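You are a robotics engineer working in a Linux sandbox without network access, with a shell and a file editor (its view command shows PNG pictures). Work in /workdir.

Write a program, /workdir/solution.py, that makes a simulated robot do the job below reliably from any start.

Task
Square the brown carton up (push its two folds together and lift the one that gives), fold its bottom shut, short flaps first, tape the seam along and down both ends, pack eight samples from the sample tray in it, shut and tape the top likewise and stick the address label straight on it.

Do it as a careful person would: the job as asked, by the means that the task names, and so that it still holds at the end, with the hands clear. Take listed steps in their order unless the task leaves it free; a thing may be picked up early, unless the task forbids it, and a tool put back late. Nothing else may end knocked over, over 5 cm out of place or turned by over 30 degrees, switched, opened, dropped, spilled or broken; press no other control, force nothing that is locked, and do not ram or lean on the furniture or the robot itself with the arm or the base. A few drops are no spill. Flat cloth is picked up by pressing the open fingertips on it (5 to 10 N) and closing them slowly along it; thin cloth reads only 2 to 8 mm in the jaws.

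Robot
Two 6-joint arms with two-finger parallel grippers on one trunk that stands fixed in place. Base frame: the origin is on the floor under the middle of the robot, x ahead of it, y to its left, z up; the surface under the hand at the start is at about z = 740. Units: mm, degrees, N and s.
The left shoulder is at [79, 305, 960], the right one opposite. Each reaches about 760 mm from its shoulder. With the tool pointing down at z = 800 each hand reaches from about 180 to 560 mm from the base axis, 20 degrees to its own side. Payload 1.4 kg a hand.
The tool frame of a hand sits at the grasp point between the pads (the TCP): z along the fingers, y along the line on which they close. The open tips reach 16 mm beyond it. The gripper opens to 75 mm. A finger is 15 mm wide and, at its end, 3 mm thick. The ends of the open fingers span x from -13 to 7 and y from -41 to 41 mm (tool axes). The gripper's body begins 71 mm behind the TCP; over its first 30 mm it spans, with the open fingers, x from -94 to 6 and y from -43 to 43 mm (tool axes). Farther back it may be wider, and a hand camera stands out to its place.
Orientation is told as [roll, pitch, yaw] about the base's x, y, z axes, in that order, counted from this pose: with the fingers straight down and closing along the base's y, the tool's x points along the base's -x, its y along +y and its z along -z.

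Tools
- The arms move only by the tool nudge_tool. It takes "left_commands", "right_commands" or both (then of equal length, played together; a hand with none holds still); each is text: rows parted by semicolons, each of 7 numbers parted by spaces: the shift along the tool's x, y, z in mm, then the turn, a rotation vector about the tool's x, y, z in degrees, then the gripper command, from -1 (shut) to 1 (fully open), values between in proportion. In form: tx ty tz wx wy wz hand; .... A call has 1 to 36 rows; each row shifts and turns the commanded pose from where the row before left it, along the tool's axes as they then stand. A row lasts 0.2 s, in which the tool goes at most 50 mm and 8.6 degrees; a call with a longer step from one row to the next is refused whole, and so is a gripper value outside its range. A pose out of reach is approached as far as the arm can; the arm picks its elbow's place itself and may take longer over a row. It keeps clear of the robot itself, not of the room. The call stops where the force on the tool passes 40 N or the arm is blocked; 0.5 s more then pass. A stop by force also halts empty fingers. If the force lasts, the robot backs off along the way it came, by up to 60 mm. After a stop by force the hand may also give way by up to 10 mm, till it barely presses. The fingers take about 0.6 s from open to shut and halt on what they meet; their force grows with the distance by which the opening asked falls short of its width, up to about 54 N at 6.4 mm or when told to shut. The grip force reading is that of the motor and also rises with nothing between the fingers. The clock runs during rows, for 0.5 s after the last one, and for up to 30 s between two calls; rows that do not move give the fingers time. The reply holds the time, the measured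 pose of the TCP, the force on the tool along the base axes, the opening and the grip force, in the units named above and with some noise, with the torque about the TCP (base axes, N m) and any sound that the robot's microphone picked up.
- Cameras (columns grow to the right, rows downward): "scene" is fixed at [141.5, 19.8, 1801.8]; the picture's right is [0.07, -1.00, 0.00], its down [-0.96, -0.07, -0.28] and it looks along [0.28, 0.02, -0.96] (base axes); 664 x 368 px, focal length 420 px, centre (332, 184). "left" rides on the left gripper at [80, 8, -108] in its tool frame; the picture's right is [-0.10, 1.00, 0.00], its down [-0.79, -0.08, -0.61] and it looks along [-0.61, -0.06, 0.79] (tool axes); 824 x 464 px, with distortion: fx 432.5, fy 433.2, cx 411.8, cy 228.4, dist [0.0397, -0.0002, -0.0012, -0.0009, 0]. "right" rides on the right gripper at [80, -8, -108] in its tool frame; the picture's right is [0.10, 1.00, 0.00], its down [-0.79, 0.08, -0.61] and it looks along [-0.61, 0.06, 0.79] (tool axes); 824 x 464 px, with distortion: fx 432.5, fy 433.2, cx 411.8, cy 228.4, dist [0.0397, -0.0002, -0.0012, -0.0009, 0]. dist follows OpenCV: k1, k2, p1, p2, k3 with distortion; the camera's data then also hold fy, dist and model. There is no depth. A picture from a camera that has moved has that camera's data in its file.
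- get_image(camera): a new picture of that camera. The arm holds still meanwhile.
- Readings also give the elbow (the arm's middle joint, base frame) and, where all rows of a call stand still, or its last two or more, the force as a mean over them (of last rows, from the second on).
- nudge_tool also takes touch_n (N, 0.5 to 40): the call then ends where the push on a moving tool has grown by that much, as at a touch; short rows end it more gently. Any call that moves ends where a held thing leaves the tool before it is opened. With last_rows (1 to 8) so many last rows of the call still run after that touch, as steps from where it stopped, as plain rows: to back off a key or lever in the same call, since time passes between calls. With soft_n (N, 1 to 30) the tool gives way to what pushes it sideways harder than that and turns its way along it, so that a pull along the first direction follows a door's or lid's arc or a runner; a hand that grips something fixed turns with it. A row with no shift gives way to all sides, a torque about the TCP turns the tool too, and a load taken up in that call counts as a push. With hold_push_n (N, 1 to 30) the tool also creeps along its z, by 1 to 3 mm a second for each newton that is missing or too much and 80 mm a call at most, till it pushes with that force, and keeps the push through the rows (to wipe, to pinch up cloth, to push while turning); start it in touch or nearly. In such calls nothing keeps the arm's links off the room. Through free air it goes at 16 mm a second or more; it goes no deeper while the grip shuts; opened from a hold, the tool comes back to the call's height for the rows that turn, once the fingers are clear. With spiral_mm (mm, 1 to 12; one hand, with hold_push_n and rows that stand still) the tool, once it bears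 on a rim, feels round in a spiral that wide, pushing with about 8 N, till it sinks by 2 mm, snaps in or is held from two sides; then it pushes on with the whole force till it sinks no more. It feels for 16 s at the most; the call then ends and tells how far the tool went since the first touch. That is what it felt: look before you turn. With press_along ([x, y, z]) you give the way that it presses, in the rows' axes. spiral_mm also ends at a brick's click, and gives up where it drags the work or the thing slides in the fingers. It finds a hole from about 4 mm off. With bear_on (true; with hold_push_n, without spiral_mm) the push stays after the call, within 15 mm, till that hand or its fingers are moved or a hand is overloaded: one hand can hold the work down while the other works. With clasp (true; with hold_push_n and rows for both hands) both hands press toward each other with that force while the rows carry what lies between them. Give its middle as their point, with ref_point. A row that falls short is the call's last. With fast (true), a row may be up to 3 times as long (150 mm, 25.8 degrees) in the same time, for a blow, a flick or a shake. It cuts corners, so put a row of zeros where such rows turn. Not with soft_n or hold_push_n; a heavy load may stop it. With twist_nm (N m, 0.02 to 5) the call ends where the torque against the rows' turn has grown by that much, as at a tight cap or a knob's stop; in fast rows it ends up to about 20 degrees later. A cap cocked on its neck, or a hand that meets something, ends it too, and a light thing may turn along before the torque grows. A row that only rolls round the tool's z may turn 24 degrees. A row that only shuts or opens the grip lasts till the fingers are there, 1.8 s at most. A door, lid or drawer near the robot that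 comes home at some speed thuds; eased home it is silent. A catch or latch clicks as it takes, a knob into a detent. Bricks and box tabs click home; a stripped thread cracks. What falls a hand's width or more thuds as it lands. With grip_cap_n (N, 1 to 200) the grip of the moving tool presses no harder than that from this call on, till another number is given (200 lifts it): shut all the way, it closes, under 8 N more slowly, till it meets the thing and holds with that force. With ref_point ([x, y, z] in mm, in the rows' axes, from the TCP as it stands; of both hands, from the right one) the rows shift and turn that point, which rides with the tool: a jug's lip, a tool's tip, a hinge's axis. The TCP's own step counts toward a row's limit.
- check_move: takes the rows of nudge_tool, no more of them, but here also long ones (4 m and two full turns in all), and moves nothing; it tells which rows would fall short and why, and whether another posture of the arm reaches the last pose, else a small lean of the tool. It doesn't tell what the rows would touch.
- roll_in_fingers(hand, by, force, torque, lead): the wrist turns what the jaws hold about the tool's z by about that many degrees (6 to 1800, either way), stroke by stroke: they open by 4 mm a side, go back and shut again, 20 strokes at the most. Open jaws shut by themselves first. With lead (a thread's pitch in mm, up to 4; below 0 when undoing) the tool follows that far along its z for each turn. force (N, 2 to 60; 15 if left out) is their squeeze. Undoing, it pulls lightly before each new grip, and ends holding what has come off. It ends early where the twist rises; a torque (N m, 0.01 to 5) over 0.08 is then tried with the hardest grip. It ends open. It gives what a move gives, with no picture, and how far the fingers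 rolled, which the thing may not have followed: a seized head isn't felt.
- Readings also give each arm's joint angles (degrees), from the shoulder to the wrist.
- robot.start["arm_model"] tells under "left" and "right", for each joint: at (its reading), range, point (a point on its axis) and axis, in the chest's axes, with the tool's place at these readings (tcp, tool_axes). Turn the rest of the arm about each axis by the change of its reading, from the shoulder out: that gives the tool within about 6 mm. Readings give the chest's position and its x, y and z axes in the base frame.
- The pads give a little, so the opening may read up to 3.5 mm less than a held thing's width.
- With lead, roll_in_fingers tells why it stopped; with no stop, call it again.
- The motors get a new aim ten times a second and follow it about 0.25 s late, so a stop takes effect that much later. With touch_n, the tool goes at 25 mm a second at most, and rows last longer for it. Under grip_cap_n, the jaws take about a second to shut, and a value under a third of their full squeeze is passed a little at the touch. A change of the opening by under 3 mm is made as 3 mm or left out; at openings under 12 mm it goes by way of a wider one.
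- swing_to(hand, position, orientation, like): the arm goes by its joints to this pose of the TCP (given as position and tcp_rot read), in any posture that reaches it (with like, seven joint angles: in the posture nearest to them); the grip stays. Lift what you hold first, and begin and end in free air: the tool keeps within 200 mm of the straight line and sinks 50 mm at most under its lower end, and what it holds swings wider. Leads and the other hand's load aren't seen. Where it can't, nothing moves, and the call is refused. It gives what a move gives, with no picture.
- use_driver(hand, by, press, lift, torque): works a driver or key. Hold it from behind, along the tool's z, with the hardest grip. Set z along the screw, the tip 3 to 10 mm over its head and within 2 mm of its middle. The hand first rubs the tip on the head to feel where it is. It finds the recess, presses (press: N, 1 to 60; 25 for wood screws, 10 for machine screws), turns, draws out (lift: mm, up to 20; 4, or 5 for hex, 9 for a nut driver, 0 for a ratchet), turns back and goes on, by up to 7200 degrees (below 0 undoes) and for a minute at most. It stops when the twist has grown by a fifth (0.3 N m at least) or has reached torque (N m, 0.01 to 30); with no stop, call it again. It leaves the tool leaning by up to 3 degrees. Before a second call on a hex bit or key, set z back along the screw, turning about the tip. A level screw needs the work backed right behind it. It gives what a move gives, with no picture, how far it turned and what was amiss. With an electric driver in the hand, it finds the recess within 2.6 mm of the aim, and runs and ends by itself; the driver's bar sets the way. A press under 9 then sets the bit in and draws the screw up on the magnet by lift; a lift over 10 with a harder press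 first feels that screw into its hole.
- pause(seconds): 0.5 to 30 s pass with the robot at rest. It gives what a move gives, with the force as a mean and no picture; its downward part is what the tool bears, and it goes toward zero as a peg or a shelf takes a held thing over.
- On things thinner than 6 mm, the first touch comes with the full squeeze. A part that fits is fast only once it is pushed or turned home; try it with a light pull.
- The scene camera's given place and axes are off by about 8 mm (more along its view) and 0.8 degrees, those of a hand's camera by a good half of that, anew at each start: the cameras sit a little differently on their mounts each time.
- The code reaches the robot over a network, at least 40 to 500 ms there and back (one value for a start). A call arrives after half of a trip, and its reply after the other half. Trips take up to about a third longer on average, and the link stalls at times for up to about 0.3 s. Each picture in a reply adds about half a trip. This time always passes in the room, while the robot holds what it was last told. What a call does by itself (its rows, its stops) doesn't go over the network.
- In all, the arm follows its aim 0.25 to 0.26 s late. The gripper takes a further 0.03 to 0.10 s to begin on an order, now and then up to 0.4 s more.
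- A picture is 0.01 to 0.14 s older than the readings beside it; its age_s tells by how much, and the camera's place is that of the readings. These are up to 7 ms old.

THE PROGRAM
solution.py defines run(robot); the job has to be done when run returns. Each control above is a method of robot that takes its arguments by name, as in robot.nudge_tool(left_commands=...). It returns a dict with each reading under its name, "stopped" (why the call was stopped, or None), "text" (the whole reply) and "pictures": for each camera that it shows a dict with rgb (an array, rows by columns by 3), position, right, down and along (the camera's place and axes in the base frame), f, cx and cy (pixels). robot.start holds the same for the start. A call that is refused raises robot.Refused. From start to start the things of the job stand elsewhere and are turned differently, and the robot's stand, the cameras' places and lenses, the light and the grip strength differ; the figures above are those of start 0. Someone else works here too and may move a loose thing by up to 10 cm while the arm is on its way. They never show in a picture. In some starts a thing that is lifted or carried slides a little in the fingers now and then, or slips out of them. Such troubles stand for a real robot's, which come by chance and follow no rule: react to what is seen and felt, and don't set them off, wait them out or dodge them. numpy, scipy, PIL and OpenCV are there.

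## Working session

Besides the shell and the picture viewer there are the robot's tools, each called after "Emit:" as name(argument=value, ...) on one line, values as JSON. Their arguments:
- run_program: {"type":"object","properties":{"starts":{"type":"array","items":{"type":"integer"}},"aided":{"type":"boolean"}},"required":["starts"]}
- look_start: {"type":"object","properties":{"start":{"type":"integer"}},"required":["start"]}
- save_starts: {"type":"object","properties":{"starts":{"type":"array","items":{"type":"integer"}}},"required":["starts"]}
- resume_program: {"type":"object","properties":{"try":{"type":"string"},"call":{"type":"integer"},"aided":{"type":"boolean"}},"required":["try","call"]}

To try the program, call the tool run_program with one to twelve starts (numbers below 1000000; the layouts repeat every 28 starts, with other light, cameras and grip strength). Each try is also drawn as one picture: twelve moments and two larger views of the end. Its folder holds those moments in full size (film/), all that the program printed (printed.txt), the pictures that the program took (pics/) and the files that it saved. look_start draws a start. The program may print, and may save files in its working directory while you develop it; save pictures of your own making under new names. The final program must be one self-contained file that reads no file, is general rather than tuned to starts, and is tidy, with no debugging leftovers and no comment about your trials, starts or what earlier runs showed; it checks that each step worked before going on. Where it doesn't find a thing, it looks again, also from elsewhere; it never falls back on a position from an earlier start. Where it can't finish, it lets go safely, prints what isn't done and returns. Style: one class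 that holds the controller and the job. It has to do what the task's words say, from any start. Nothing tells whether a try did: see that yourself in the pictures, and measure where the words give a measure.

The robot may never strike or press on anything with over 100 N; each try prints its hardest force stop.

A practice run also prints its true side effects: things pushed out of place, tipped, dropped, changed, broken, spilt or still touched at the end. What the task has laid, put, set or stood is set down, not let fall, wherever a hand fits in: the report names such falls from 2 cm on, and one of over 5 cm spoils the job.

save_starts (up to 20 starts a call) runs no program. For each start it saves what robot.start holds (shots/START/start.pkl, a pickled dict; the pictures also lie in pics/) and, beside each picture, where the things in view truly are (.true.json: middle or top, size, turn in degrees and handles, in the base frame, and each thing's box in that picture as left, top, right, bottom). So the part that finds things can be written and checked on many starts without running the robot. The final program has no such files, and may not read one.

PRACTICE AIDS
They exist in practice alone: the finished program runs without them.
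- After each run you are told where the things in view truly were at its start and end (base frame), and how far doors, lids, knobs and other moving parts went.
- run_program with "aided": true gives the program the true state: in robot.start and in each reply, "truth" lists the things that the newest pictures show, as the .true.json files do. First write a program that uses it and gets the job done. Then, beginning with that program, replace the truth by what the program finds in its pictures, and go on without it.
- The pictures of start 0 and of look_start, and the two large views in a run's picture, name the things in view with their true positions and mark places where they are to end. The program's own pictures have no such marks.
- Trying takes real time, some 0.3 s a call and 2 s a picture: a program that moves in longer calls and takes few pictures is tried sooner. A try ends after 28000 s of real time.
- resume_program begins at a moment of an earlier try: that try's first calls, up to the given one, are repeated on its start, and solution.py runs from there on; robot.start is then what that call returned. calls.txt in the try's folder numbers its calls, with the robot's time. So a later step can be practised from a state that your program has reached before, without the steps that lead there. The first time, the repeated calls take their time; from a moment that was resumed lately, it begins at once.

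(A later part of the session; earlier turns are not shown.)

Emit:
run_program(starts=[876902,879789,822955,841720,563880,259737,688552,794409,8826,244170])

```text
start 876902: the program ran to its end; ended at 1424 s after 488 calls; force stops 0; side effects: none; picture: runs/092_start876902/film.png
truly, at the start (base frame, mm): brown carton middle [501.0, 92.0, 742.0], turned -106.0 degrees; sample middle [437.0, 388.0, 768.0], turned 170.0 degrees; brown carton inside top [454.0, 106.0, 818.0], turned -106.0 degrees; sample middle [449.0, 465.0, 768.0], turned -179.0 degrees; sample middle [426.0, 311.0, 768.0], turned -176.0 degrees; sample middle [543.0, 530.0, 768.0], turned 160.0 degrees; sample middle [460.0, 542.0, 768.0], turned 167.0 degrees; sample middle [520.0, 376.0, 768.0], turned 163.0 degrees; sample middle [532.0, 453.0, 768.0], turned 174.0 degrees; sample middle [509.0, 299.0, 768.0], turned 177.0 degrees; address label middle [535.0, -414.0, 820.0], turned -90.0 degrees; brown carton back bottom flap middle [369.0, -26.0, 751.0], turned to 0.0 degrees (shut 90.0, open 0.0); brown carton right bottom flap middle [363.0, -61.0, 744.0], turned to -0.0 degrees (shut 90.0, open 0.0); brown carton front bottom flap middle [411.0, 118.0, 742.0], turned to 0.0 degrees (shut 90.0, open 0.0); brown carton left bottom flap middle [425.0, 151.0, 748.0], turned to 0.0 degrees (shut 90.0, open 0.0); brown carton back wall middle [460.0, -52.0, 751.0], turned to 178.0 degrees (shut 90.0, open 0.0)
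truly, at the end (base frame, mm): brown carton middle [397.0, 32.0, 797.0], turned 17.0 degrees; address label middle [426.0, -75.0, 855.0], turned -74.0 degrees; brown carton back top flap middle [429.0, -79.0, 853.0], turned to 90.3 degrees (shut 90.0, open 0.0); brown carton left top flap middle [348.0, -63.0, 849.0], turned to 90.0 degrees (shut 90.0, open 0.0); brown carton back wall middle [440.0, -115.0, 797.0], turned to 89.6 degrees (shut 90.0, open 0.0); red tape gun middle [522.0, -266.0, 774.0], turned 1.0 degrees; brown carton left wall middle [311.0, -73.0, 797.0], turned to 90.4 degrees (shut 90.0, open 0.0); sample tray middle [485.0, 421.0, 746.0], turned 172.0 degrees; tape gun tray middle [530.0, -341.0, 746.0], turned -90.0 degrees; label feeder middle [561.0, -414.0, 782.0], turned -90.0 degrees; brown carton front top flap middle [408.0, -4.0, 853.0], turned to 90.3 degrees (shut 90.0, open 0.0); brown carton right top flap middle [489.0, -20.0, 849.0], turned to 90.0 degrees (shut 90.0, open 0.0); brown carton right wall middle [526.0, -10.0, 797.0], turned to 90.4 degrees (shut 90.0, open 0.0); brown carton front bottom flap middle [408.0, -4.0, 742.0], turned to 90.0 degrees (shut 90.0, open 0.0)
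truly, parts that move: brown carton back bottom flap turns from 90 (shut) to 0 (open) degrees: 0 at the start, 0 to 90.3 on the way, 90 at the end; brown carton right bottom flap turns from 90 (shut) to 0 (open) degrees: -0 at the start, -0 to 142.5 on the way, 89.7 at the end; brown carton front bottom flap turns from 90 (shut) to 0 (open) degrees: 0 at the start, -4.8 to 90.3 on the way, 90 at the end; brown carton left bottom flap turns from 90 (shut) to 0 (open) degrees: 0 at the start, 0 to 140.3 on the way, 89.7 at the end; brown carton back wall turns from 90 (shut) to 0 (open) degrees: 178 at the start, 45 to 178 on the way, 89.6 at the end; brown carton left wall turns from 90 (shut) to 0 (open) degrees: 2 at the start, 2 to 106.1 on the way, 90.4 at the end; brown carton right top flap turns from 90 (shut) to 0 (open) degrees: -0 at the start, -1.5 to 136.3 on the way, 90 at the end; brown carton back top flap turns from 90 (shut) to 0 (open) degrees: 0 at the start, 0 to 90.3 on the way, 90.3 at the end
The carton is packed, taped and labelled

start 879789: the program ran to its end; ended at 1454 s after 520 calls; force stops 0; side effects: none; picture: runs/092_start879789/film.png
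truly, at the start (base frame, mm): brown carton middle [443.0, 6.0, 742.0], turned -90.0 degrees; sample middle [490.0, 200.0, 768.0], turned 18.0 degrees; brown carton inside top [393.0, 7.0, 818.0], turned -90.0 degrees; sample middle [373.0, 402.0, 768.0], turned 35.0 degrees; sample middle [524.0, 309.0, 768.0], turned 39.0 degrees; sample middle [412.0, 335.0, 768.0], turned 21.0 degrees; sample middle [451.0, 267.0, 768.0], turned 32.0 degrees; sample middle [563.0, 242.0, 768.0], turned 25.0 degrees; sample middle [446.0, 444.0, 768.0], turned 42.0 degrees; sample middle [485.0, 377.0, 768.0], turned 28.0 degrees; address label middle [435.0, -514.0, 820.0], turned -90.0 degrees; brown carton left bottom flap middle [353.0, 42.0, 748.0], turned to 0.0 degrees (shut 90.0, open 0.0); brown carton front bottom flap middle [349.0, 7.0, 742.0], turned to 0.0 degrees (shut 90.0, open 0.0); sample tray middle [468.0, 322.0, 746.0], turned 30.0 degrees; brown carton back bottom flap middle [348.0, -143.0, 751.0], turned to 0.0 degrees (shut 90.0, open 0.0); brown carton left wall middle [443.0, 42.0, 748.0], turned to 2.0 degrees (shut 90.0, open 0.0)
truly, at the end (base frame, mm): brown carton middle [396.0, 35.0, 797.0], turned 17.0 degrees; address label middle [430.0, -65.0, 855.0], turned -74.0 degrees; red tape gun middle [425.0, -368.0, 774.0], turned 0.0 degrees; brown carton back top flap middle [429.0, -76.0, 853.0], turned to 90.3 degrees (shut 90.0, open 0.0); sample tray middle [468.0, 322.0, 746.0], turned 30.0 degrees; brown carton left top flap middle [348.0, -61.0, 849.0], turned to 90.0 degrees (shut 90.0, open 0.0); brown carton back wall middle [440.0, -113.0, 797.0], turned to 89.8 degrees (shut 90.0, open 0.0); tape gun tray middle [430.0, -441.0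, 746.0], turned -90.0 degrees; brown carton left wall middle [311.0, -72.0, 797.0], turned to 90.2 degrees (shut 90.0, open 0.0); label feeder middle [461.0, -514.0, 782.0], turned -90.0 degrees; brown carton front top flap middle [407.0, -2.0, 853.0], turned to 90.3 degrees (shut 90.0, open 0.0); brown carton right top flap middle [488.0, -17.0, 849.0], turned to 90.0 degrees (shut 90.0, open 0.0); brown carton right wall middle [525.0, -6.0, 797.0], turned to 90.2 degrees (shut 90.0, open 0.0); brown carton front bottom flap middle [407.0, -2.0, 742.0], turned to 90.0 degrees (shut 90.0, open 0.0)
truly, parts that move: brown carton left bottom flap turns from 90 (shut) to 0 (open) degrees: 0 at the start, 0 to 140.2 on the way, 89.7 at the end; brown carton front bottom flap turns from 90 (shut) to 0 (open) degrees: 0 at the start, -7.5 to 90.3 on the way, 90 at the end; brown carton back bottom flap turns from 90 (shut) to 0 (open) degrees: 0 at the start, -0.1 to 90.3 on the way, 90 at the end; brown carton left wall turns from 90 (shut) to 0 (open) degrees: 2 at the start, 2 to 107.9 on the way, 90.2 at the end; brown carton back wall turns from 90 (shut) to 0 (open) degrees: 178 at the start, 45 to 178 on the way, 89.8 at the end; brown carton right top flap turns from 90 (shut) to 0 (open) degrees: -0 at the start, -0.5 to 133.7 on the way, 90 at the end; brown carton back top flap turns from 90 (shut) to 0 (open) degrees: 0 at the start, -0.4 to 90.3 on the way, 90.3 at the end; brown carton left top flap turns from 90 (shut) to 0 (open) degrees: 0 at the start, 0 to 136.3 on the way, 90 at the end
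Mishap: the fingers missed the sample
The carton is packed, taped and labelled

start 822955: the program ran to its end; ended at 1522 s after 494 calls; force stops 0; side effects: none; picture: runs/092_start822955/film.png
truly, at the start (base frame, mm): brown carton middle [296.0, 117.0, 742.0], turned -92.0 degrees; sample middle [356.0, 474.0, 768.0], turned -102.0 degrees; brown carton inside top [246.0, 119.0, 818.0], turned -92.0 degrees; sample middle [507.0, 437.0, 768.0], turned -99.0 degrees; sample middle [487.0, 356.0, 768.0], turned -92.0 degrees; sample middle [336.0, 393.0, 768.0], turned -95.0 degrees; sample middle [412.0, 374.0, 768.0], turned -106.0 degrees; sample middle [432.0, 456.0, 768.0], turned -113.0 degrees; sample middle [280.0, 493.0, 768.0], turned -116.0 degrees; sample middle [260.0, 412.0, 768.0], turned -109.0 degrees; address label middle [385.0, -414.0, 820.0], turned -90.0 degrees; brown carton back wall middle [289.0, -33.0, 751.0], turned to 178.0 degrees (shut 90.0, open 0.0); brown carton back bottom flap middle [195.0, -29.0, 751.0], turned to 0.0 degrees (shut 90.0, open 0.0); brown carton left wall middle [297.0, 152.0, 748.0], turned to 2.0 degrees (shut 90.0, open 0.0); brown carton front bottom flap middle [202.0, 121.0, 742.0], turned to 0.0 degrees (shut 90.0, open 0.0); brown carton back top flap middle [383.0, -37.0, 751.0], turned to 0.0 degrees (shut 90.0, open 0.0)
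truly, at the end (base frame, mm): brown carton middle [396.0, 34.0, 797.0], turned 17.0 degrees; address label middle [428.0, -69.0, 855.0], turned -74.0 degrees; red tape gun middle [373.0, -267.0, 774.0], turned 0.0 degrees; label feeder middle [411.0, -414.0, 782.0], turned -90.0 degrees; tape gun tray middle [380.0, -341.0, 746.0], turned -90.0 degrees; brown carton back top flap middle [428.0, -77.0, 853.0], turned to 90.3 degrees (shut 90.0, open 0.0); brown carton left top flap middle [347.0, -61.0, 849.0], turned to 90.0 degrees (shut 90.0, open 0.0); sample tray middle [384.0, 424.0, 746.0], turned -104.0 degrees; brown carton back wall middle [440.0, -113.0, 797.0], turned to 89.7 degrees (shut 90.0, open 0.0); brown carton left wall middle [311.0, -72.0, 797.0], turned to 90.3 degrees (shut 90.0, open 0.0); brown carton front top flap middle [407.0, -3.0, 853.0], turned to 90.3 degrees (shut 90.0, open 0.0); brown carton right top flap middle [488.0, -18.0, 849.0], turned to 90.0 degrees (shut 90.0, open 0.0); brown carton right wall middle [525.0, -7.0, 797.0], turned to 90.3 degrees (shut 90.0, open 0.0); brown carton front bottom flap middle [407.0, -3.0, 742.0], turned to 90.0 degrees (shut 90.0, open 0.0); carton leaflet middle [737.0, 247.0, 873.0], turned -99.0 degrees
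truly, parts that move: brown carton back wall turns from 90 (shut) to 0 (open) degrees: 178 at the start, 45 to 178 on the way, 89.7 at the end; brown carton back bottom flap turns from 90 (shut) to 0 (open) degrees: 0 at the start, -0.5 to 90.3 on the way, 90 at the end; brown carton left wall turns from 90 (shut) to 0 (open) degrees: 2 at the start, 2 to 107.3 on the way, 90.3 at the end; brown carton front bottom flap turns from 90 (shut) to 0 (open) degrees: 0 at the start, -11.6 to 90.3 on the way, 90 at the end; brown carton back top flap turns from 90 (shut) to 0 (open) degrees: 0 at the start, -0.6 to 90.3 on the way, 90.3 at the end; brown carton left top flap turns from 90 (shut) to 0 (open) degrees: 0 at the start, 0 to 136.3 on the way, 90 at the end; brown carton front top flap turns from 90 (shut) to 0 (open) degrees: 0 at the start, -14.7 to 90.3 on the way, 90.3 at the end; brown carton right top flap turns from 90 (shut) to 0 (open) degrees: -0 at the start, -0 to 136.3 on the way, 90 at the end
The carton is packed, taped and labelled

start 841720: the program ran to its end; ended at 1308 s after 488 calls; force stops 0; side effects: none; picture: runs/092_start841720/film.png
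truly, at the start (base frame, mm): brown carton middle [395.0, 73.0, 742.0], turned -87.0 degrees; sample middle [311.0, 418.0, 768.0], turned -111.0 degrees; brown carton inside top [345.0, 71.0, 818.0], turned -87.0 degrees; sample middle [452.0, 309.0, 768.0], turned -101.0 degrees; sample middle [298.0, 335.0, 768.0], turned -104.0 degrees; sample middle [388.0, 405.0, 768.0], turned -97.0 degrees; sample middle [542.0, 380.0, 768.0], turned -94.0 degrees; sample middle [529.0, 297.0, 768.0], turned -87.0 degrees; sample middle [465.0, 392.0, 768.0], turned -108.0 degrees; sample middle [375.0, 322.0, 768.0], turned -90.0 degrees; address label middle [385.0, -464.0, 820.0], turned -90.0 degrees; brown carton front bottom flap middle [301.0, 69.0, 742.0], turned to 0.0 degrees (shut 90.0, open 0.0); brown carton left bottom flap middle [303.0, 104.0, 748.0], turned to 0.0 degrees (shut 90.0, open 0.0); brown carton back bottom flap middle [308.0, -81.0, 751.0], turned to 0.0 degrees (shut 90.0, open 0.0); brown carton left wall middle [393.0, 108.0, 748.0], turned to 2.0 degrees (shut 90.0, open 0.0); sample tray middle [420.0, 357.0, 746.0], turned -99.0 degrees
truly, at the end (base frame, mm): brown carton middle [399.0, 33.0, 797.0], turned 16.0 degrees; address label middle [436.0, -69.0, 855.0], turned -74.0 degrees; red tape gun middle [386.0, -316.0, 774.0], turned 0.0 degrees; sample tray middle [420.0, 357.0, 746.0], turned -99.0 degrees; tape gun tray middle [380.0, -391.0, 746.0], turned -90.0 degrees; brown carton back top flap middle [430.0, -78.0, 853.0], turned to 90.3 degrees (shut 90.0, open 0.0); label feeder middle [411.0, -464.0, 782.0], turned -90.0 degrees; brown carton left top flap middle [349.0, -62.0, 849.0], turned to 90.0 degrees (shut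 90.0, open 0.0); brown carton back wall middle [441.0, -115.0, 797.0], turned to 89.8 degrees (shut 90.0, open 0.0); brown carton left wall middle [313.0, -72.0, 797.0], turned to 90.2 degrees (shut 90.0, open 0.0); brown carton front top flap middle [409.0, -4.0, 853.0], turned to 90.3 degrees (shut 90.0, open 0.0); brown carton right top flap middle [491.0, -20.0, 849.0], turned to 90.0 degrees (shut 90.0, open 0.0); brown carton right wall middle [527.0, -10.0, 797.0], turned to 90.2 degrees (shut 90.0, open 0.0); brown carton front bottom flap middle [409.0, -4.0, 742.0], turned to 90.0 degrees (shut 90.0, open 0.0); carton leaflet middle [719.0, 349.0, 873.0], turned -92.0 degrees
truly, parts that move: brown carton front bottom flap turns from 90 (shut) to 0 (open) degrees: 0 at the start, -11.5 to 90.3 on the way, 90 at the end; brown carton left bottom flap turns from 90 (shut) to 0 (open) degrees: 0 at the start, 0 to 140.2 on the way, 89.7 at the end; brown carton back bottom flap turns from 90 (shut) to 0 (open) degrees: 0 at the start, -0.1 to 90.3 on the way, 90 at the end; brown carton left wall turns from 90 (shut) to 0 (open) degrees: 2 at the start, 2 to 104.8 on the way, 90.2 at the end; brown carton back wall turns from 90 (shut) to 0 (open) degrees: 178 at the start, 45 to 178 on the way, 89.8 at the end; brown carton left top flap turns from 90 (shut) to 0 (open) degrees: 0 at the start, 0 to 135.9 on the way, 90 at the end; brown carton right top flap turns from 90 (shut) to 0 (open) degrees: -0 at the start, -0 to 136.3 on the way, 90 at the end; brown carton back top flap turns from 90 (shut) to 0 (open) degrees: 0 at the start, -1.1 to 90.4 on the way, 90.3 at the end
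The carton is packed, taped and labelled

start 563880: the program ran to its end; ended at 1491 s after 588 calls; force stops 1, the hardest at 45 N; side effects: none; picture: runs/092_start563880/film.png
truly, at the start (base frame, mm): brown carton middle [512.0, 198.0, 742.0], turned -78.0 degrees; sample middle [667.0, 436.0, 768.0], turned -71.0 degrees; brown carton inside top [463.0, 188.0, 818.0], turned -78.0 degrees; sample middle [435.0, 407.0, 768.0], turned -88.0 degrees; sample middle [512.0, 417.0, 768.0], turned -74.0 degrees; sample middle [657.0, 519.0, 768.0], turned -78.0 degrees; sample middle [425.0, 490.0, 768.0], turned -95.0 degrees; sample middle [580.0, 509.0, 768.0], turned -92.0 degrees; sample middle [590.0, 426.0, 768.0], turned -85.0 degrees; sample middle [502.0, 500.0, 768.0], turned -81.0 degrees; address label middle [535.0, -364.0, 820.0], turned -90.0 degrees; brown carton back bottom flap middle [451.0, 32.0, 751.0], turned to 0.0 degrees (shut 90.0, open 0.0); brown carton right bottom flap middle [462.0, -1.0, 744.0], turned to -0.0 degrees (shut 90.0, open 0.0); brown carton front bottom flap middle [420.0, 179.0, 742.0], turned to 0.0 degrees (shut 90.0, open 0.0); brown carton left bottom flap middle [417.0, 214.0, 748.0], turned to 0.0 degrees (shut 90.0, open 0.0); brown carton back wall middle [543.0, 52.0, 751.0], turned to 178.0 degrees (shut 90.0, open 0.0)
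truly, at the end (base frame, mm): brown carton middle [399.0, 54.0, 797.0], turned 20.0 degrees; address label middle [436.0, -46.0, 855.0], turned -71.0 degrees; brown carton left top flap middle [355.0, -43.0, 849.0], turned to 90.0 degrees (shut 90.0, open 0.0); brown carton back top flap middle [437.0, -54.0, 853.0], turned to 90.3 degrees (shut 90.0, open 0.0); brown carton back wall middle [450.0, -90.0, 797.0], turned to 89.9 degrees (shut 90.0, open 0.0); label feeder middle [561.0, -364.0, 782.0], turned -90.0 degrees; red tape gun middle [524.0, -218.0, 774.0], turned 1.0 degrees; tape gun tray middle [530.0, -291.0, 746.0], turned -90.0 degrees; brown carton left wall middle [319.0, -56.0, 797.0], turned to 90.1 degrees (shut 90.0, open 0.0); brown carton front top flap middle [412.0, 19.0, 853.0], turned to 90.3 degrees (shut 90.0, open 0.0); brown carton right top flap middle [494.0, 7.0, 849.0], turned to 90.0 degrees (shut 90.0, open 0.0); sample tray middle [546.0, 463.0, 746.0], turned -83.0 degrees; brown carton front bottom flap middle [412.0, 19.0, 742.0], turned to 90.0 degrees (shut 90.0, open 0.0); brown carton right wall middle [530.0, 20.0, 797.0], turned to 90.1 degrees (shut 90.0, open 0.0)
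truly, parts that move: brown carton back bottom flap turns from 90 (shut) to 0 (open) degrees: 0 at the start, 0 to 90.3 on the way, 90 at the end; brown carton right bottom flap turns from 90 (shut) to 0 (open) degrees: -0 at the start, -0 to 141.1 on the way, 89.7 at the end; brown carton front bottom flap turns from 90 (shut) to 0 (open) degrees: 0 at the start, -12 to 90.3 on the way, 90 at the end; brown carton left bottom flap turns from 90 (shut) to 0 (open) degrees: 0 at the start, 0 to 141.5 on the way, 89.7 at the end; brown carton back wall turns from 90 (shut) to 0 (open) degrees: 178 at the start, 45 to 178 on the way, 89.9 at the end; brown carton left wall turns from 90 (shut) to 0 (open) degrees: 2 at the start, 2 to 108.6 on the way, 90.1 at the end; brown carton left top flap turns from 90 (shut) to 0 (open) degrees: 0 at the start, -13.4 to 136.3 on the way, 90 at the end; brown carton front top flap turns from 90 (shut) to 0 (open) degrees: 0 at the start, -12.1 to 90.3 on the way, 90.3 at the end
Mishap: the fingers missed the sample
Mishap: stopped in row 21 (left hand): the force on the tool passed its limit at 45 N (the readings are from after the stop); the commanded pose is now the measured one
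The carton is packed, taped and labelled

start 259737: the program ran to its end; ended at 1297 s after 519 calls; force stops 0; side effects: none; picture: runs/092_start259737/film.png
truly, at the start (base frame, mm): brown carton middle [408.0, 86.0, 742.0], turned -75.0 degrees; sample middle [519.0, 410.0, 768.0], turned 76.0 degrees; brown carton inside top [360.0, 73.0, 818.0], turned -75.0 degrees; sample middle [486.0, 333.0, 768.0], turned 69.0 degrees; sample middle [414.0, 363.0, 768.0], turned 58.0 degrees; sample middle [343.0, 394.0, 768.0], turned 72.0 degrees; sample middle [376.0, 471.0, 768.0], turned 79.0 degrees; sample middle [558.0, 302.0, 768.0], turned 55.0 degrees; sample middle [448.0, 441.0, 768.0], turned 65.0 degrees; sample middle [591.0, 379.0, 768.0], turned 62.0 degrees; address label middle [435.0, -414.0, 820.0], turned -90.0 degrees; brown carton front bottom flap middle [318.0, 62.0, 742.0], turned to 0.0 degrees (shut 90.0, open 0.0); brown carton left bottom flap middle [312.0, 97.0, 748.0], turned to 0.0 degrees (shut 90.0, open 0.0); brown carton back bottom flap middle [357.0, -83.0, 751.0], turned to 0.0 degrees (shut 90.0, open 0.0); brown carton left wall middle [399.0, 120.0, 748.0], turned to 2.0 degrees (shut 90.0, open 0.0); brown carton back wall middle [448.0, -58.0, 751.0], turned to 178.0 degrees (shut 90.0, open 0.0)
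truly, at the end (base frame, mm): brown carton middle [400.0, 33.0, 797.0], turned 17.0 degrees; address label middle [434.0, -69.0, 855.0], turned -73.0 degrees; red tape gun middle [436.0, -269.0, 774.0], turned 1.0 degrees; label feeder middle [461.0, -414.0, 782.0], turned -90.0 degrees; tape gun tray middle [430.0, -341.0, 746.0], turned -90.0 degrees; brown carton back top flap middle [434.0, -77.0, 853.0], turned to 90.3 degrees (shut 90.0, open 0.0); brown carton left top flap middle [352.0, -63.0, 849.0], turned to 90.0 degrees (shut 90.0, open 0.0); brown carton back wall middle [445.0, -114.0, 797.0], turned to 89.7 degrees (shut 90.0, open 0.0); sample tray middle [467.0, 387.0, 746.0], turned 67.0 degrees; brown carton left wall middle [316.0, -74.0, 797.0], turned to 90.3 degrees (shut 90.0, open 0.0); brown carton front top flap middle [411.0, -3.0, 853.0], turned to 90.3 degrees (shut 90.0, open 0.0); brown carton right top flap middle [493.0, -18.0, 849.0], turned to 90.0 degrees (shut 90.0, open 0.0); brown carton front bottom flap middle [411.0, -3.0, 742.0], turned to 90.0 degrees (shut 90.0, open 0.0); brown carton right wall middle [529.0, -7.0, 797.0], turned to 90.3 degrees (shut 90.0, open 0.0)
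truly, parts that move: brown carton front bottom flap turns from 90 (shut) to 0 (open) degrees: 0 at the start, -5.7 to 90.3 on the way, 90 at the end; brown carton left bottom flap turns from 90 (shut) to 0 (open) degrees: 0 at the start, 0 to 138.9 on the way, 89.7 at the end; brown carton back bottom flap turns from 90 (shut) to 0 (open) degrees: 0 at the start, 0 to 90.3 on the way, 90 at the end; brown carton left wall turns from 90 (shut) to 0 (open) degrees: 2 at the start, 2 to 106.6 on the way, 90.3 at the end; brown carton back wall turns from 90 (shut) to 0 (open) degrees: 178 at the start, 45 to 178 on the way, 89.7 at the end; brown carton left top flap turns from 90 (shut) to 0 (open) degrees: 0 at the start, 0 to 136.1 on the way, 90 at the end; brown carton front top flap turns from 90 (shut) to 0 (open) degrees: 0 at the start, -14.7 to 90.3 on the way, 90.3 at the end; brown carton right wall turns from 90 (shut) to 0 (open) degrees: 2 at the start, 2 to 135 on the way, 90.3 at the end
Mishap: the sample is not where it was
The carton is packed, taped and labelled

start 688552: the program ran to its end; ended at 1341 s after 488 calls; force stops 0; side effects: none; picture: runs/092_start688552/film.png
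truly, at the start (base frame, mm): brown carton middle [369.0, 14.0, 742.0], turned -72.0 degrees; sample middle [422.0, 324.0, 768.0], turned -57.0 degrees; brown carton inside top [322.0, -2.0, 818.0], turned -72.0 degrees; sample middle [310.0, 347.0, 768.0], turned -53.0 degrees; sample middle [437.0, 437.0, 768.0], turned -50.0 degrees; sample middle [295.0, 233.0, 768.0], turned -60.0 degrees; sample middle [359.0, 279.0, 768.0], turned -46.0 degrees; sample middle [374.0, 392.0, 768.0], turned -64.0 degrees; sample middle [246.0, 302.0, 768.0], turned -67.0 degrees; sample middle [486.0, 369.0, 768.0], turned -43.0 degrees; address label middle [385.0, -514.0, 820.0], turned -90.0 degrees; brown carton left bottom flap middle [273.0, 19.0, 748.0], turned to 0.0 degrees (shut 90.0, open 0.0); brown carton front bottom flap middle [280.0, -16.0, 742.0], turned to 0.0 degrees (shut 90.0, open 0.0); brown carton left wall middle [358.0, 47.0, 748.0], turned to 2.0 degrees (shut 90.0, open 0.0); sample tray middle [366.0, 335.0, 746.0], turned -55.0 degrees; brown carton back bottom flap middle [326.0, -158.0, 751.0], turned to 0.0 degrees (shut 90.0, open 0.0)
truly, at the end (base frame, mm): brown carton middle [386.0, 35.0, 797.0], turned 16.0 degrees; address label middle [416.0, -68.0, 855.0], turned -73.0 degrees; red tape gun middle [372.0, -364.0, 774.0], turned 1.0 degrees; sample tray middle [366.0, 335.0, 746.0], turned -55.0 degrees; brown carton back top flap middle [417.0, -76.0, 853.0], turned to 90.3 degrees (shut 90.0, open 0.0); brown carton left top flap middle [336.0, -60.0, 849.0], turned to 90.0 degrees (shut 90.0, open 0.0); brown carton back wall middle [428.0, -113.0, 797.0], turned to 89.4 degrees (shut 90.0, open 0.0); tape gun tray middle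 [380.0, -441.0, 746.0], turned -90.0 degrees; brown carton left wall middle [299.0, -70.0, 797.0], turned to 90.6 degrees (shut 90.0, open 0.0); label feeder middle [411.0, -514.0, 782.0], turned -90.0 degrees; brown carton front top flap middle [397.0, -1.0, 853.0], turned to 90.3 degrees (shut 90.0, open 0.0); brown carton right top flap middle [477.0, -17.0, 849.0], turned to 90.0 degrees (shut 90.0, open 0.0); brown carton right wall middle [514.0, -7.0, 797.0], turned to 90.6 degrees (shut 90.0, open 0.0); brown carton front bottom flap middle [397.0, -1.0, 742.0], turned to 90.0 degrees (shut 90.0, open 0.0); carton leaflet middle [718.0, 240.0, 873.0], turned -90.0 degrees
truly, parts that move: brown carton left bottom flap turns from 90 (shut) to 0 (open) degrees: 0 at the start, 0 to 141.4 on the way, 89.7 at the end; brown carton front bottom flap turns from 90 (shut) to 0 (open) degrees: 0 at the start, -10.4 to 90.3 on the way, 90 at the end; brown carton left wall turns from 90 (shut) to 0 (open) degrees: 2 at the start, 2 to 104.6 on the way, 90.6 at the end; brown carton back bottom flap turns from 90 (shut) to 0 (open) degrees: 0 at the start, -0.1 to 90.3 on the way, 90 at the end; brown carton back wall turns from 90 (shut) to 0 (open) degrees: 178 at the start, 45 to 178 on the way, 89.4 at the end; brown carton right wall turns from 90 (shut) to 0 (open) degrees: 2 at the start, 2 to 135 on the way, 90.6 at the end; brown carton right top flap turns from 90 (shut) to 0 (open) degrees: -0 at the start, -0 to 135.8 on the way, 90 at the end; brown carton back top flap turns from 90 (shut) to 0 (open) degrees: 0 at the start, 0 to 90.3 on the way, 90.3 at the end
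The carton is packed, taped and labelled

start 794409: the program ran to its end; ended at 1541 s after 546 calls; force stops 0; side effects: none; picture: runs/092_start794409/film.png
truly, at the start (base frame, mm): brown carton middle [489.0, 149.0, 742.0], turned -98.0 degrees; sample middle [513.0, 385.0, 768.0], turned -86.0 degrees; brown carton inside top [440.0, 156.0, 818.0], turned -98.0 degrees; sample middle [505.0, 469.0, 768.0], turned -93.0 degrees; sample middle [591.0, 393.0, 768.0], turned -72.0 degrees; sample middle [427.0, 461.0, 768.0], turned -82.0 degrees; sample middle [583.0, 477.0, 768.0], turned -79.0 degrees; sample middle [350.0, 453.0, 768.0], turned -96.0 degrees; sample middle [358.0, 370.0, 768.0], turned -89.0 degrees; sample middle [436.0, 378.0, 768.0], turned -75.0 degrees; address label middle [485.0, -364.0, 820.0], turned -90.0 degrees; brown carton back bottom flap middle [376.0, 13.0, 751.0], turned to 0.0 degrees (shut 90.0, open 0.0); brown carton right bottom flap middle [375.0, -22.0, 744.0], turned to -0.0 degrees (shut 90.0, open 0.0); brown carton front bottom flap middle [396.0, 162.0, 742.0], turned to 0.0 degrees (shut 90.0, open 0.0); brown carton back wall middle [469.0, 1.0, 751.0], turned to 178.0 degrees (shut 90.0, open 0.0); sample tray middle [470.0, 423.0, 746.0], turned -84.0 degrees
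truly, at the end (base frame, mm): brown carton middle [390.0, 59.0, 797.0], turned 20.0 degrees; address label middle [426.0, -43.0, 855.0], turned -71.0 degrees; label feeder middle [511.0, -364.0, 782.0], turned -90.0 degrees; red tape gun middle [475.0, -219.0, 774.0], turned 1.0 degrees; tape gun tray middle [480.0, -291.0, 746.0], turned -90.0 degrees; brown carton back top flap middle [427.0, -50.0, 853.0], turned to 90.3 degrees (shut 90.0, open 0.0); brown carton left top flap middle [346.0, -39.0, 849.0], turned to 90.0 degrees (shut 90.0, open 0.0); brown carton back wall middle [440.0, -86.0, 797.0], turned to 89.3 degrees (shut 90.0, open 0.0); sample tray middle [470.0, 423.0, 746.0], turned -84.0 degrees; brown carton front top flap middle [403.0, 23.0, 853.0], turned to 90.3 degrees (shut 90.0, open 0.0); brown carton left wall middle [310.0, -52.0, 797.0], turned to 90.7 degrees (shut 90.0, open 0.0); brown carton right top flap middle [484.0, 12.0, 849.0], turned to 90.0 degrees (shut 90.0, open 0.0); brown carton right wall middle [520.0, 24.0, 797.0], turned to 90.7 degrees (shut 90.0, open 0.0); brown carton front bottom flap middle [403.0, 23.0, 742.0], turned to 90.0 degrees (shut 90.0, open 0.0)
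truly, parts that move: brown carton back bottom flap turns from 90 (shut) to 0 (open) degrees: 0 at the start, 0 to 90.3 on the way, 90 at the end; brown carton right bottom flap turns from 90 (shut) to 0 (open) degrees: -0 at the start, -0 to 142.3 on the way, 89.7 at the end; brown carton front bottom flap turns from 90 (shut) to 0 (open) degrees: 0 at the start, -10.3 to 90.3 on the way, 90 at the end; brown carton back wall turns from 90 (shut) to 0 (open) degrees: 178 at the start, 45 to 178 on the way, 89.3 at the end; brown carton left bottom flap turns from 90 (shut) to 0 (open) degrees: 0 at the start, 0 to 139.9 on the way, 89.7 at the end; brown carton left wall turns from 90 (shut) to 0 (open) degrees: 2 at the start, 2 to 107.1 on the way, 90.7 at the end; brown carton left top flap turns from 90 (shut) to 0 (open) degrees: 0 at the start, -1.7 to 136.3 on the way, 90 at the end; brown carton front top flap turns from 90 (shut) to 0 (open) degrees: 0 at the start, -11.6 to 90.3 on the way, 90.3 at the end
Mishap: fewer than eight samples stand in the carton
Mishap: fewer than eight samples stand in the carton
The carton is packed, taped and labelled, but fewer than eight samples stand in the carton

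start 8826: the program ran to its end; ended at 1537 s after 519 calls; force stops 0; side effects: none; picture: runs/092_start8826/film.png
truly, at the start (base frame, mm): brown carton middle [350.0, 49.0, 742.0], turned -90.0 degrees; sample middle [402.0, 427.0, 768.0], turned -110.0 degrees; brown carton inside top [300.0, 49.0, 818.0], turned -90.0 degrees; sample middle [325.0, 442.0, 768.0], turned -99.0 degrees; sample middle [310.0, 359.0, 768.0], turned -92.0 degrees; sample middle [479.0, 412.0, 768.0], turned -96.0 degrees; sample middle [233.0, 374.0, 768.0], turned -106.0 degrees; sample middle [249.0, 456.0, 768.0], turned -113.0 degrees; sample middle [386.0, 345.0, 768.0], turned -103.0 degrees; sample middle [463.0, 330.0, 768.0], turned -89.0 degrees; address label middle [385.0, -464.0, 820.0], turned -90.0 degrees; brown carton left bottom flap middle [260.0, 84.0, 748.0], turned to 0.0 degrees (shut 90.0, open 0.0); brown carton front bottom flap middle [256.0, 49.0, 742.0], turned to 0.0 degrees (shut 90.0, open 0.0); sample tray middle [356.0, 393.0, 746.0], turned -101.0 degrees; brown carton left wall middle [350.0, 84.0, 748.0], turned to 2.0 degrees (shut 90.0, open 0.0); brown carton back bottom flap middle [256.0, -101.0, 751.0], turned to 0.0 degrees (shut 90.0, open 0.0)
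truly, at the end (base frame, mm): brown carton middle [395.0, 34.0, 797.0], turned 16.0 degrees; address label middle [425.0, -69.0, 855.0], turned -74.0 degrees; red tape gun middle [374.0, -318.0, 774.0], turned 1.0 degrees; sample tray middle [356.0, 393.0, 746.0], turned -101.0 degrees; tape gun tray middle [380.0, -391.0, 746.0], turned -90.0 degrees; brown carton back top flap middle [426.0, -77.0, 853.0], turned to 90.3 degrees (shut 90.0, open 0.0); label feeder middle [411.0, -464.0, 782.0], turned -90.0 degrees; brown carton left top flap middle [345.0, -61.0, 849.0], turned to 90.0 degrees (shut 90.0, open 0.0); brown carton back wall middle [437.0, -114.0, 797.0], turned to 89.6 degrees (shut 90.0, open 0.0); brown carton left wall middle [308.0, -71.0, 797.0], turned to 90.4 degrees (shut 90.0, open 0.0); brown carton front top flap middle [406.0, -3.0, 853.0], turned to 90.3 degrees (shut 90.0, open 0.0); brown carton right top flap middle [486.0, -19.0, 849.0], turned to 90.0 degrees (shut 90.0, open 0.0); brown carton right wall middle [523.0, -9.0, 797.0], turned to 90.4 degrees (shut 90.0, open 0.0); brown carton front bottom flap middle [406.0, -3.0, 742.0], turned to 90.0 degrees (shut 90.0, open 0.0); carton leaflet middle [725.0, 294.0, 873.0], turned -90.0 degrees
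truly, parts that move: brown carton left bottom flap turns from 90 (shut) to 0 (open) degrees: 0 at the start, 0 to 142.5 on the way, 89.7 at the end; brown carton front bottom flap turns from 90 (shut) to 0 (open) degrees: 0 at the start, -11.1 to 90.3 on the way, 90 at the end; brown carton left wall turns from 90 (shut) to 0 (open) degrees: 2 at the start, 2 to 103.7 on the way, 90.4 at the end; brown carton back bottom flap turns from 90 (shut) to 0 (open) degrees: 0 at the start, -0.2 to 90.3 on the way, 89.9 at the end; brown carton back wall turns from 90 (shut) to 0 (open) degrees: 178 at the start, 45 to 178 on the way, 89.6 at the end; brown carton right top flap turns from 90 (shut) to 0 (open) degrees: -0 at the start, -0 to 135.7 on the way, 90 at the end; brown carton back top flap turns from 90 (shut) to 0 (open) degrees: 0 at the start, -0.2 to 90.3 on the way, 90.3 at the end; brown carton left top flap turns from 90 (shut) to 0 (open) degrees: 0 at the start, 0 to 136.1 on the way, 90 at the end
Mishap: the gun is not where it was
The carton is packed, taped and labelled

start 244170: the program ran to its end; ended at 1077 s after 522 calls; force stops 0; side effects: none; picture: runs/092_start244170/film.png
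truly, at the start (base frame, mm): brown carton middle [399.0, 94.0, 742.0], turned -106.0 degrees; sample middle [477.0, 411.0, 768.0], turned 82.0 degrees; brown carton inside top [351.0, 108.0, 818.0], turned -106.0 degrees; sample middle [377.0, 353.0, 768.0], turned 64.0 degrees; sample middle [303.0, 376.0, 768.0], turned 78.0 degrees; sample middle [551.0, 388.0, 768.0], turned 68.0 degrees; sample middle [452.0, 330.0, 768.0], turned 75.0 degrees; sample middle [526.0, 307.0, 768.0], turned 61.0 degrees; sample middle [328.0, 457.0, 768.0], turned 85.0 degrees; sample middle [402.0, 434.0, 768.0], turned 71.0 degrees; address label middle [435.0, -464.0, 820.0], turned -90.0 degrees; brown carton back bottom flap middle [268.0, -25.0, 751.0], turned to 0.0 degrees (shut 90.0, open 0.0); brown carton front bottom flap middle [309.0, 120.0, 742.0], turned to 0.0 degrees (shut 90.0, open 0.0); brown carton left bottom flap middle [322.0, 152.0, 748.0], turned to 0.0 degrees (shut 90.0, open 0.0); brown carton back wall middle [359.0, -50.0, 751.0], turned to 178.0 degrees (shut 90.0, open 0.0); brown carton left wall middle [409.0, 128.0, 748.0], turned to 2.0 degrees (shut 90.0, open 0.0)
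truly, at the end (base frame, mm): brown carton middle [331.0, -67.0, 797.0], turned 133.0 degrees; sample middle [358.0, 64.0, 770.0], turned -169.0 degrees; brown carton inside top [387.0, -15.0, 748.0], turned 133.0 degrees; sample middle [312.0, 23.0, 770.0], turned -166.0 degrees; sample middle [360.0, 20.0, 770.0], turned -169.0 degrees; sample middle [420.0, -93.0, 770.0], turned 20.0 degrees; sample middle [539.0, 40.0, 763.0], turned 58.0 degrees; sample middle [464.0, -49.0, 770.0], turned 3.0 degrees; sample middle [419.0, -47.0, 770.0], turned 15.0 degrees; sample middle [363.0, -38.0, 767.0], turned 12.0 degrees; address label middle [435.0, -464.0, 820.0], turned -90.0 degrees; red tape gun middle [426.0, -316.0, 774.0], turned 0.0 degrees; brown carton front top flap middle [332.0, -67.0, 891.0], turned to 1.0 degrees (shut 90.0, open 0.0); brown carton left top flap middle [465.0, -97.0, 887.0], turned to -0.1 degrees (shut 90.0, open 0.0); brown carton right top flap middle [311.0, 66.0, 887.0], turned to -0.7 degrees (shut 90.0, open 0.0); sample tray middle [427.0, 382.0, 746.0], turned 73.0 degrees
truly, parts that move: brown carton back bottom flap turns from 90 (shut) to 0 (open) degrees: 0 at the start, 0 to 90.3 on the way, 90.1 at the end; brown carton front bottom flap turns from 90 (shut) to 0 (open) degrees: 0 at the start, -9.8 to 90.3 on the way, 90.1 at the end; brown carton left bottom flap turns from 90 (shut) to 0 (open) degrees: 0 at the start, 0 to 142.4 on the way, 89.8 at the end; brown carton back wall turns from 90 (shut) to 0 (open) degrees: 178 at the start, 45 to 178 on the way, 89.4 at the end; brown carton left wall turns from 90 (shut) to 0 (open) degrees: 2 at the start, 2 to 105.6 on the way, 90.6 at the end; brown carton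 left top flap turns from 90 (shut) to 0 (open) degrees: 0 at the start, -0.1 to 3.1 on the way, -0.1 at the end; brown carton back top flap turns from 90 (shut) to 0 (open) degrees: 0 at the start, 0 to 10.1 on the way, 1.3 at the end; brown carton front top flap turns from 90 (shut) to 0 (open) degrees: 0 at the start, -0.5 to 9.6 on the way, 1 at the end
Mishap: stopped in row 13 (left hand): the held thing left the tool; the commanded pose is now the measured one
Mishap: the fingers missed the sample
Mishap: stopped in row 6 (left hand): the held thing left the tool; the commanded pose is now the measured one
Mishap: I find no sample
Mishap: I find no sample
Mishap: I find no sample
Mishap: I find no sample
Stopped, as a step failed time and again. Not done: packing the samples, folding its top, taping its top, sticking the label on
```

```bash
cd /workdir && ls && ls src dev && wc -l src/* && ls -d runs/092* 2>/dev/null | head -20
```

```text
bak
dev
pics
runs
shots
solution.py
src
start0
tmp
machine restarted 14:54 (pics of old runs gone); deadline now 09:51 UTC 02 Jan
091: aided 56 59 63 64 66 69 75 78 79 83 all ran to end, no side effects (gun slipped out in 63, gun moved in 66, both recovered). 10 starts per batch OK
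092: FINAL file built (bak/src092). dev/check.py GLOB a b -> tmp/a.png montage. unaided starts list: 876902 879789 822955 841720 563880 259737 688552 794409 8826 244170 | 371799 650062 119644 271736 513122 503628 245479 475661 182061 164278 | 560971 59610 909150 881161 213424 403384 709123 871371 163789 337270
dev:
arms.py
b.sh
base.py
cal1.py
cal2.py
cal3.py
calls.py
check.py
cnt.py
ctl.py
dry.py
dry2.py
e1.py
e10.py
e11.py
e12.py
e13.py
e14.py
e15.py
e16.py
e17.py
e18.py
e19.py
e2.py
e20.py
e21.py
e22.py
e3.py
e4.py
e5.py
e6.py
e7.py
e8.py
e9.py
ed.py
g.py
gd.py
gun.py
h.py
hook.py
hook0.py
hook22.py
jars.py
lab.py
lay.py
layouts.pkl
mk.py
mont.py
mounts.pkl
off.py
pic.py
pitch.py
q.py
show.sh
smoke.py
split.py
tips.py
troll.py
up.py
v.py
walls.py
wrap.py

src:
a_math.py
b_shapes.py
c_vision.py
d_ctl.py
e_see.py
f_square.py
g_shut.py
h_tape.py
i_pack.py
y_run.py
  167 src/a_math.py
   98 src/b_shapes.py
  230 src/c_vision.py
  214 src/d_ctl.py
  172 src/e_see.py
  128 src/f_square.py
   85 src/g_shut.py
  115 src/h_tape.py
  119 src/i_pack.py
   59 src/y_run.py
 1387 total
runs/092_start244170
runs/092_start259737
runs/092_start563880
runs/092_start688552
runs/092_start794409
runs/092_start822955
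runs/092_start841720
runs/092_start876902
runs/092_start879789
runs/092_start8826
```

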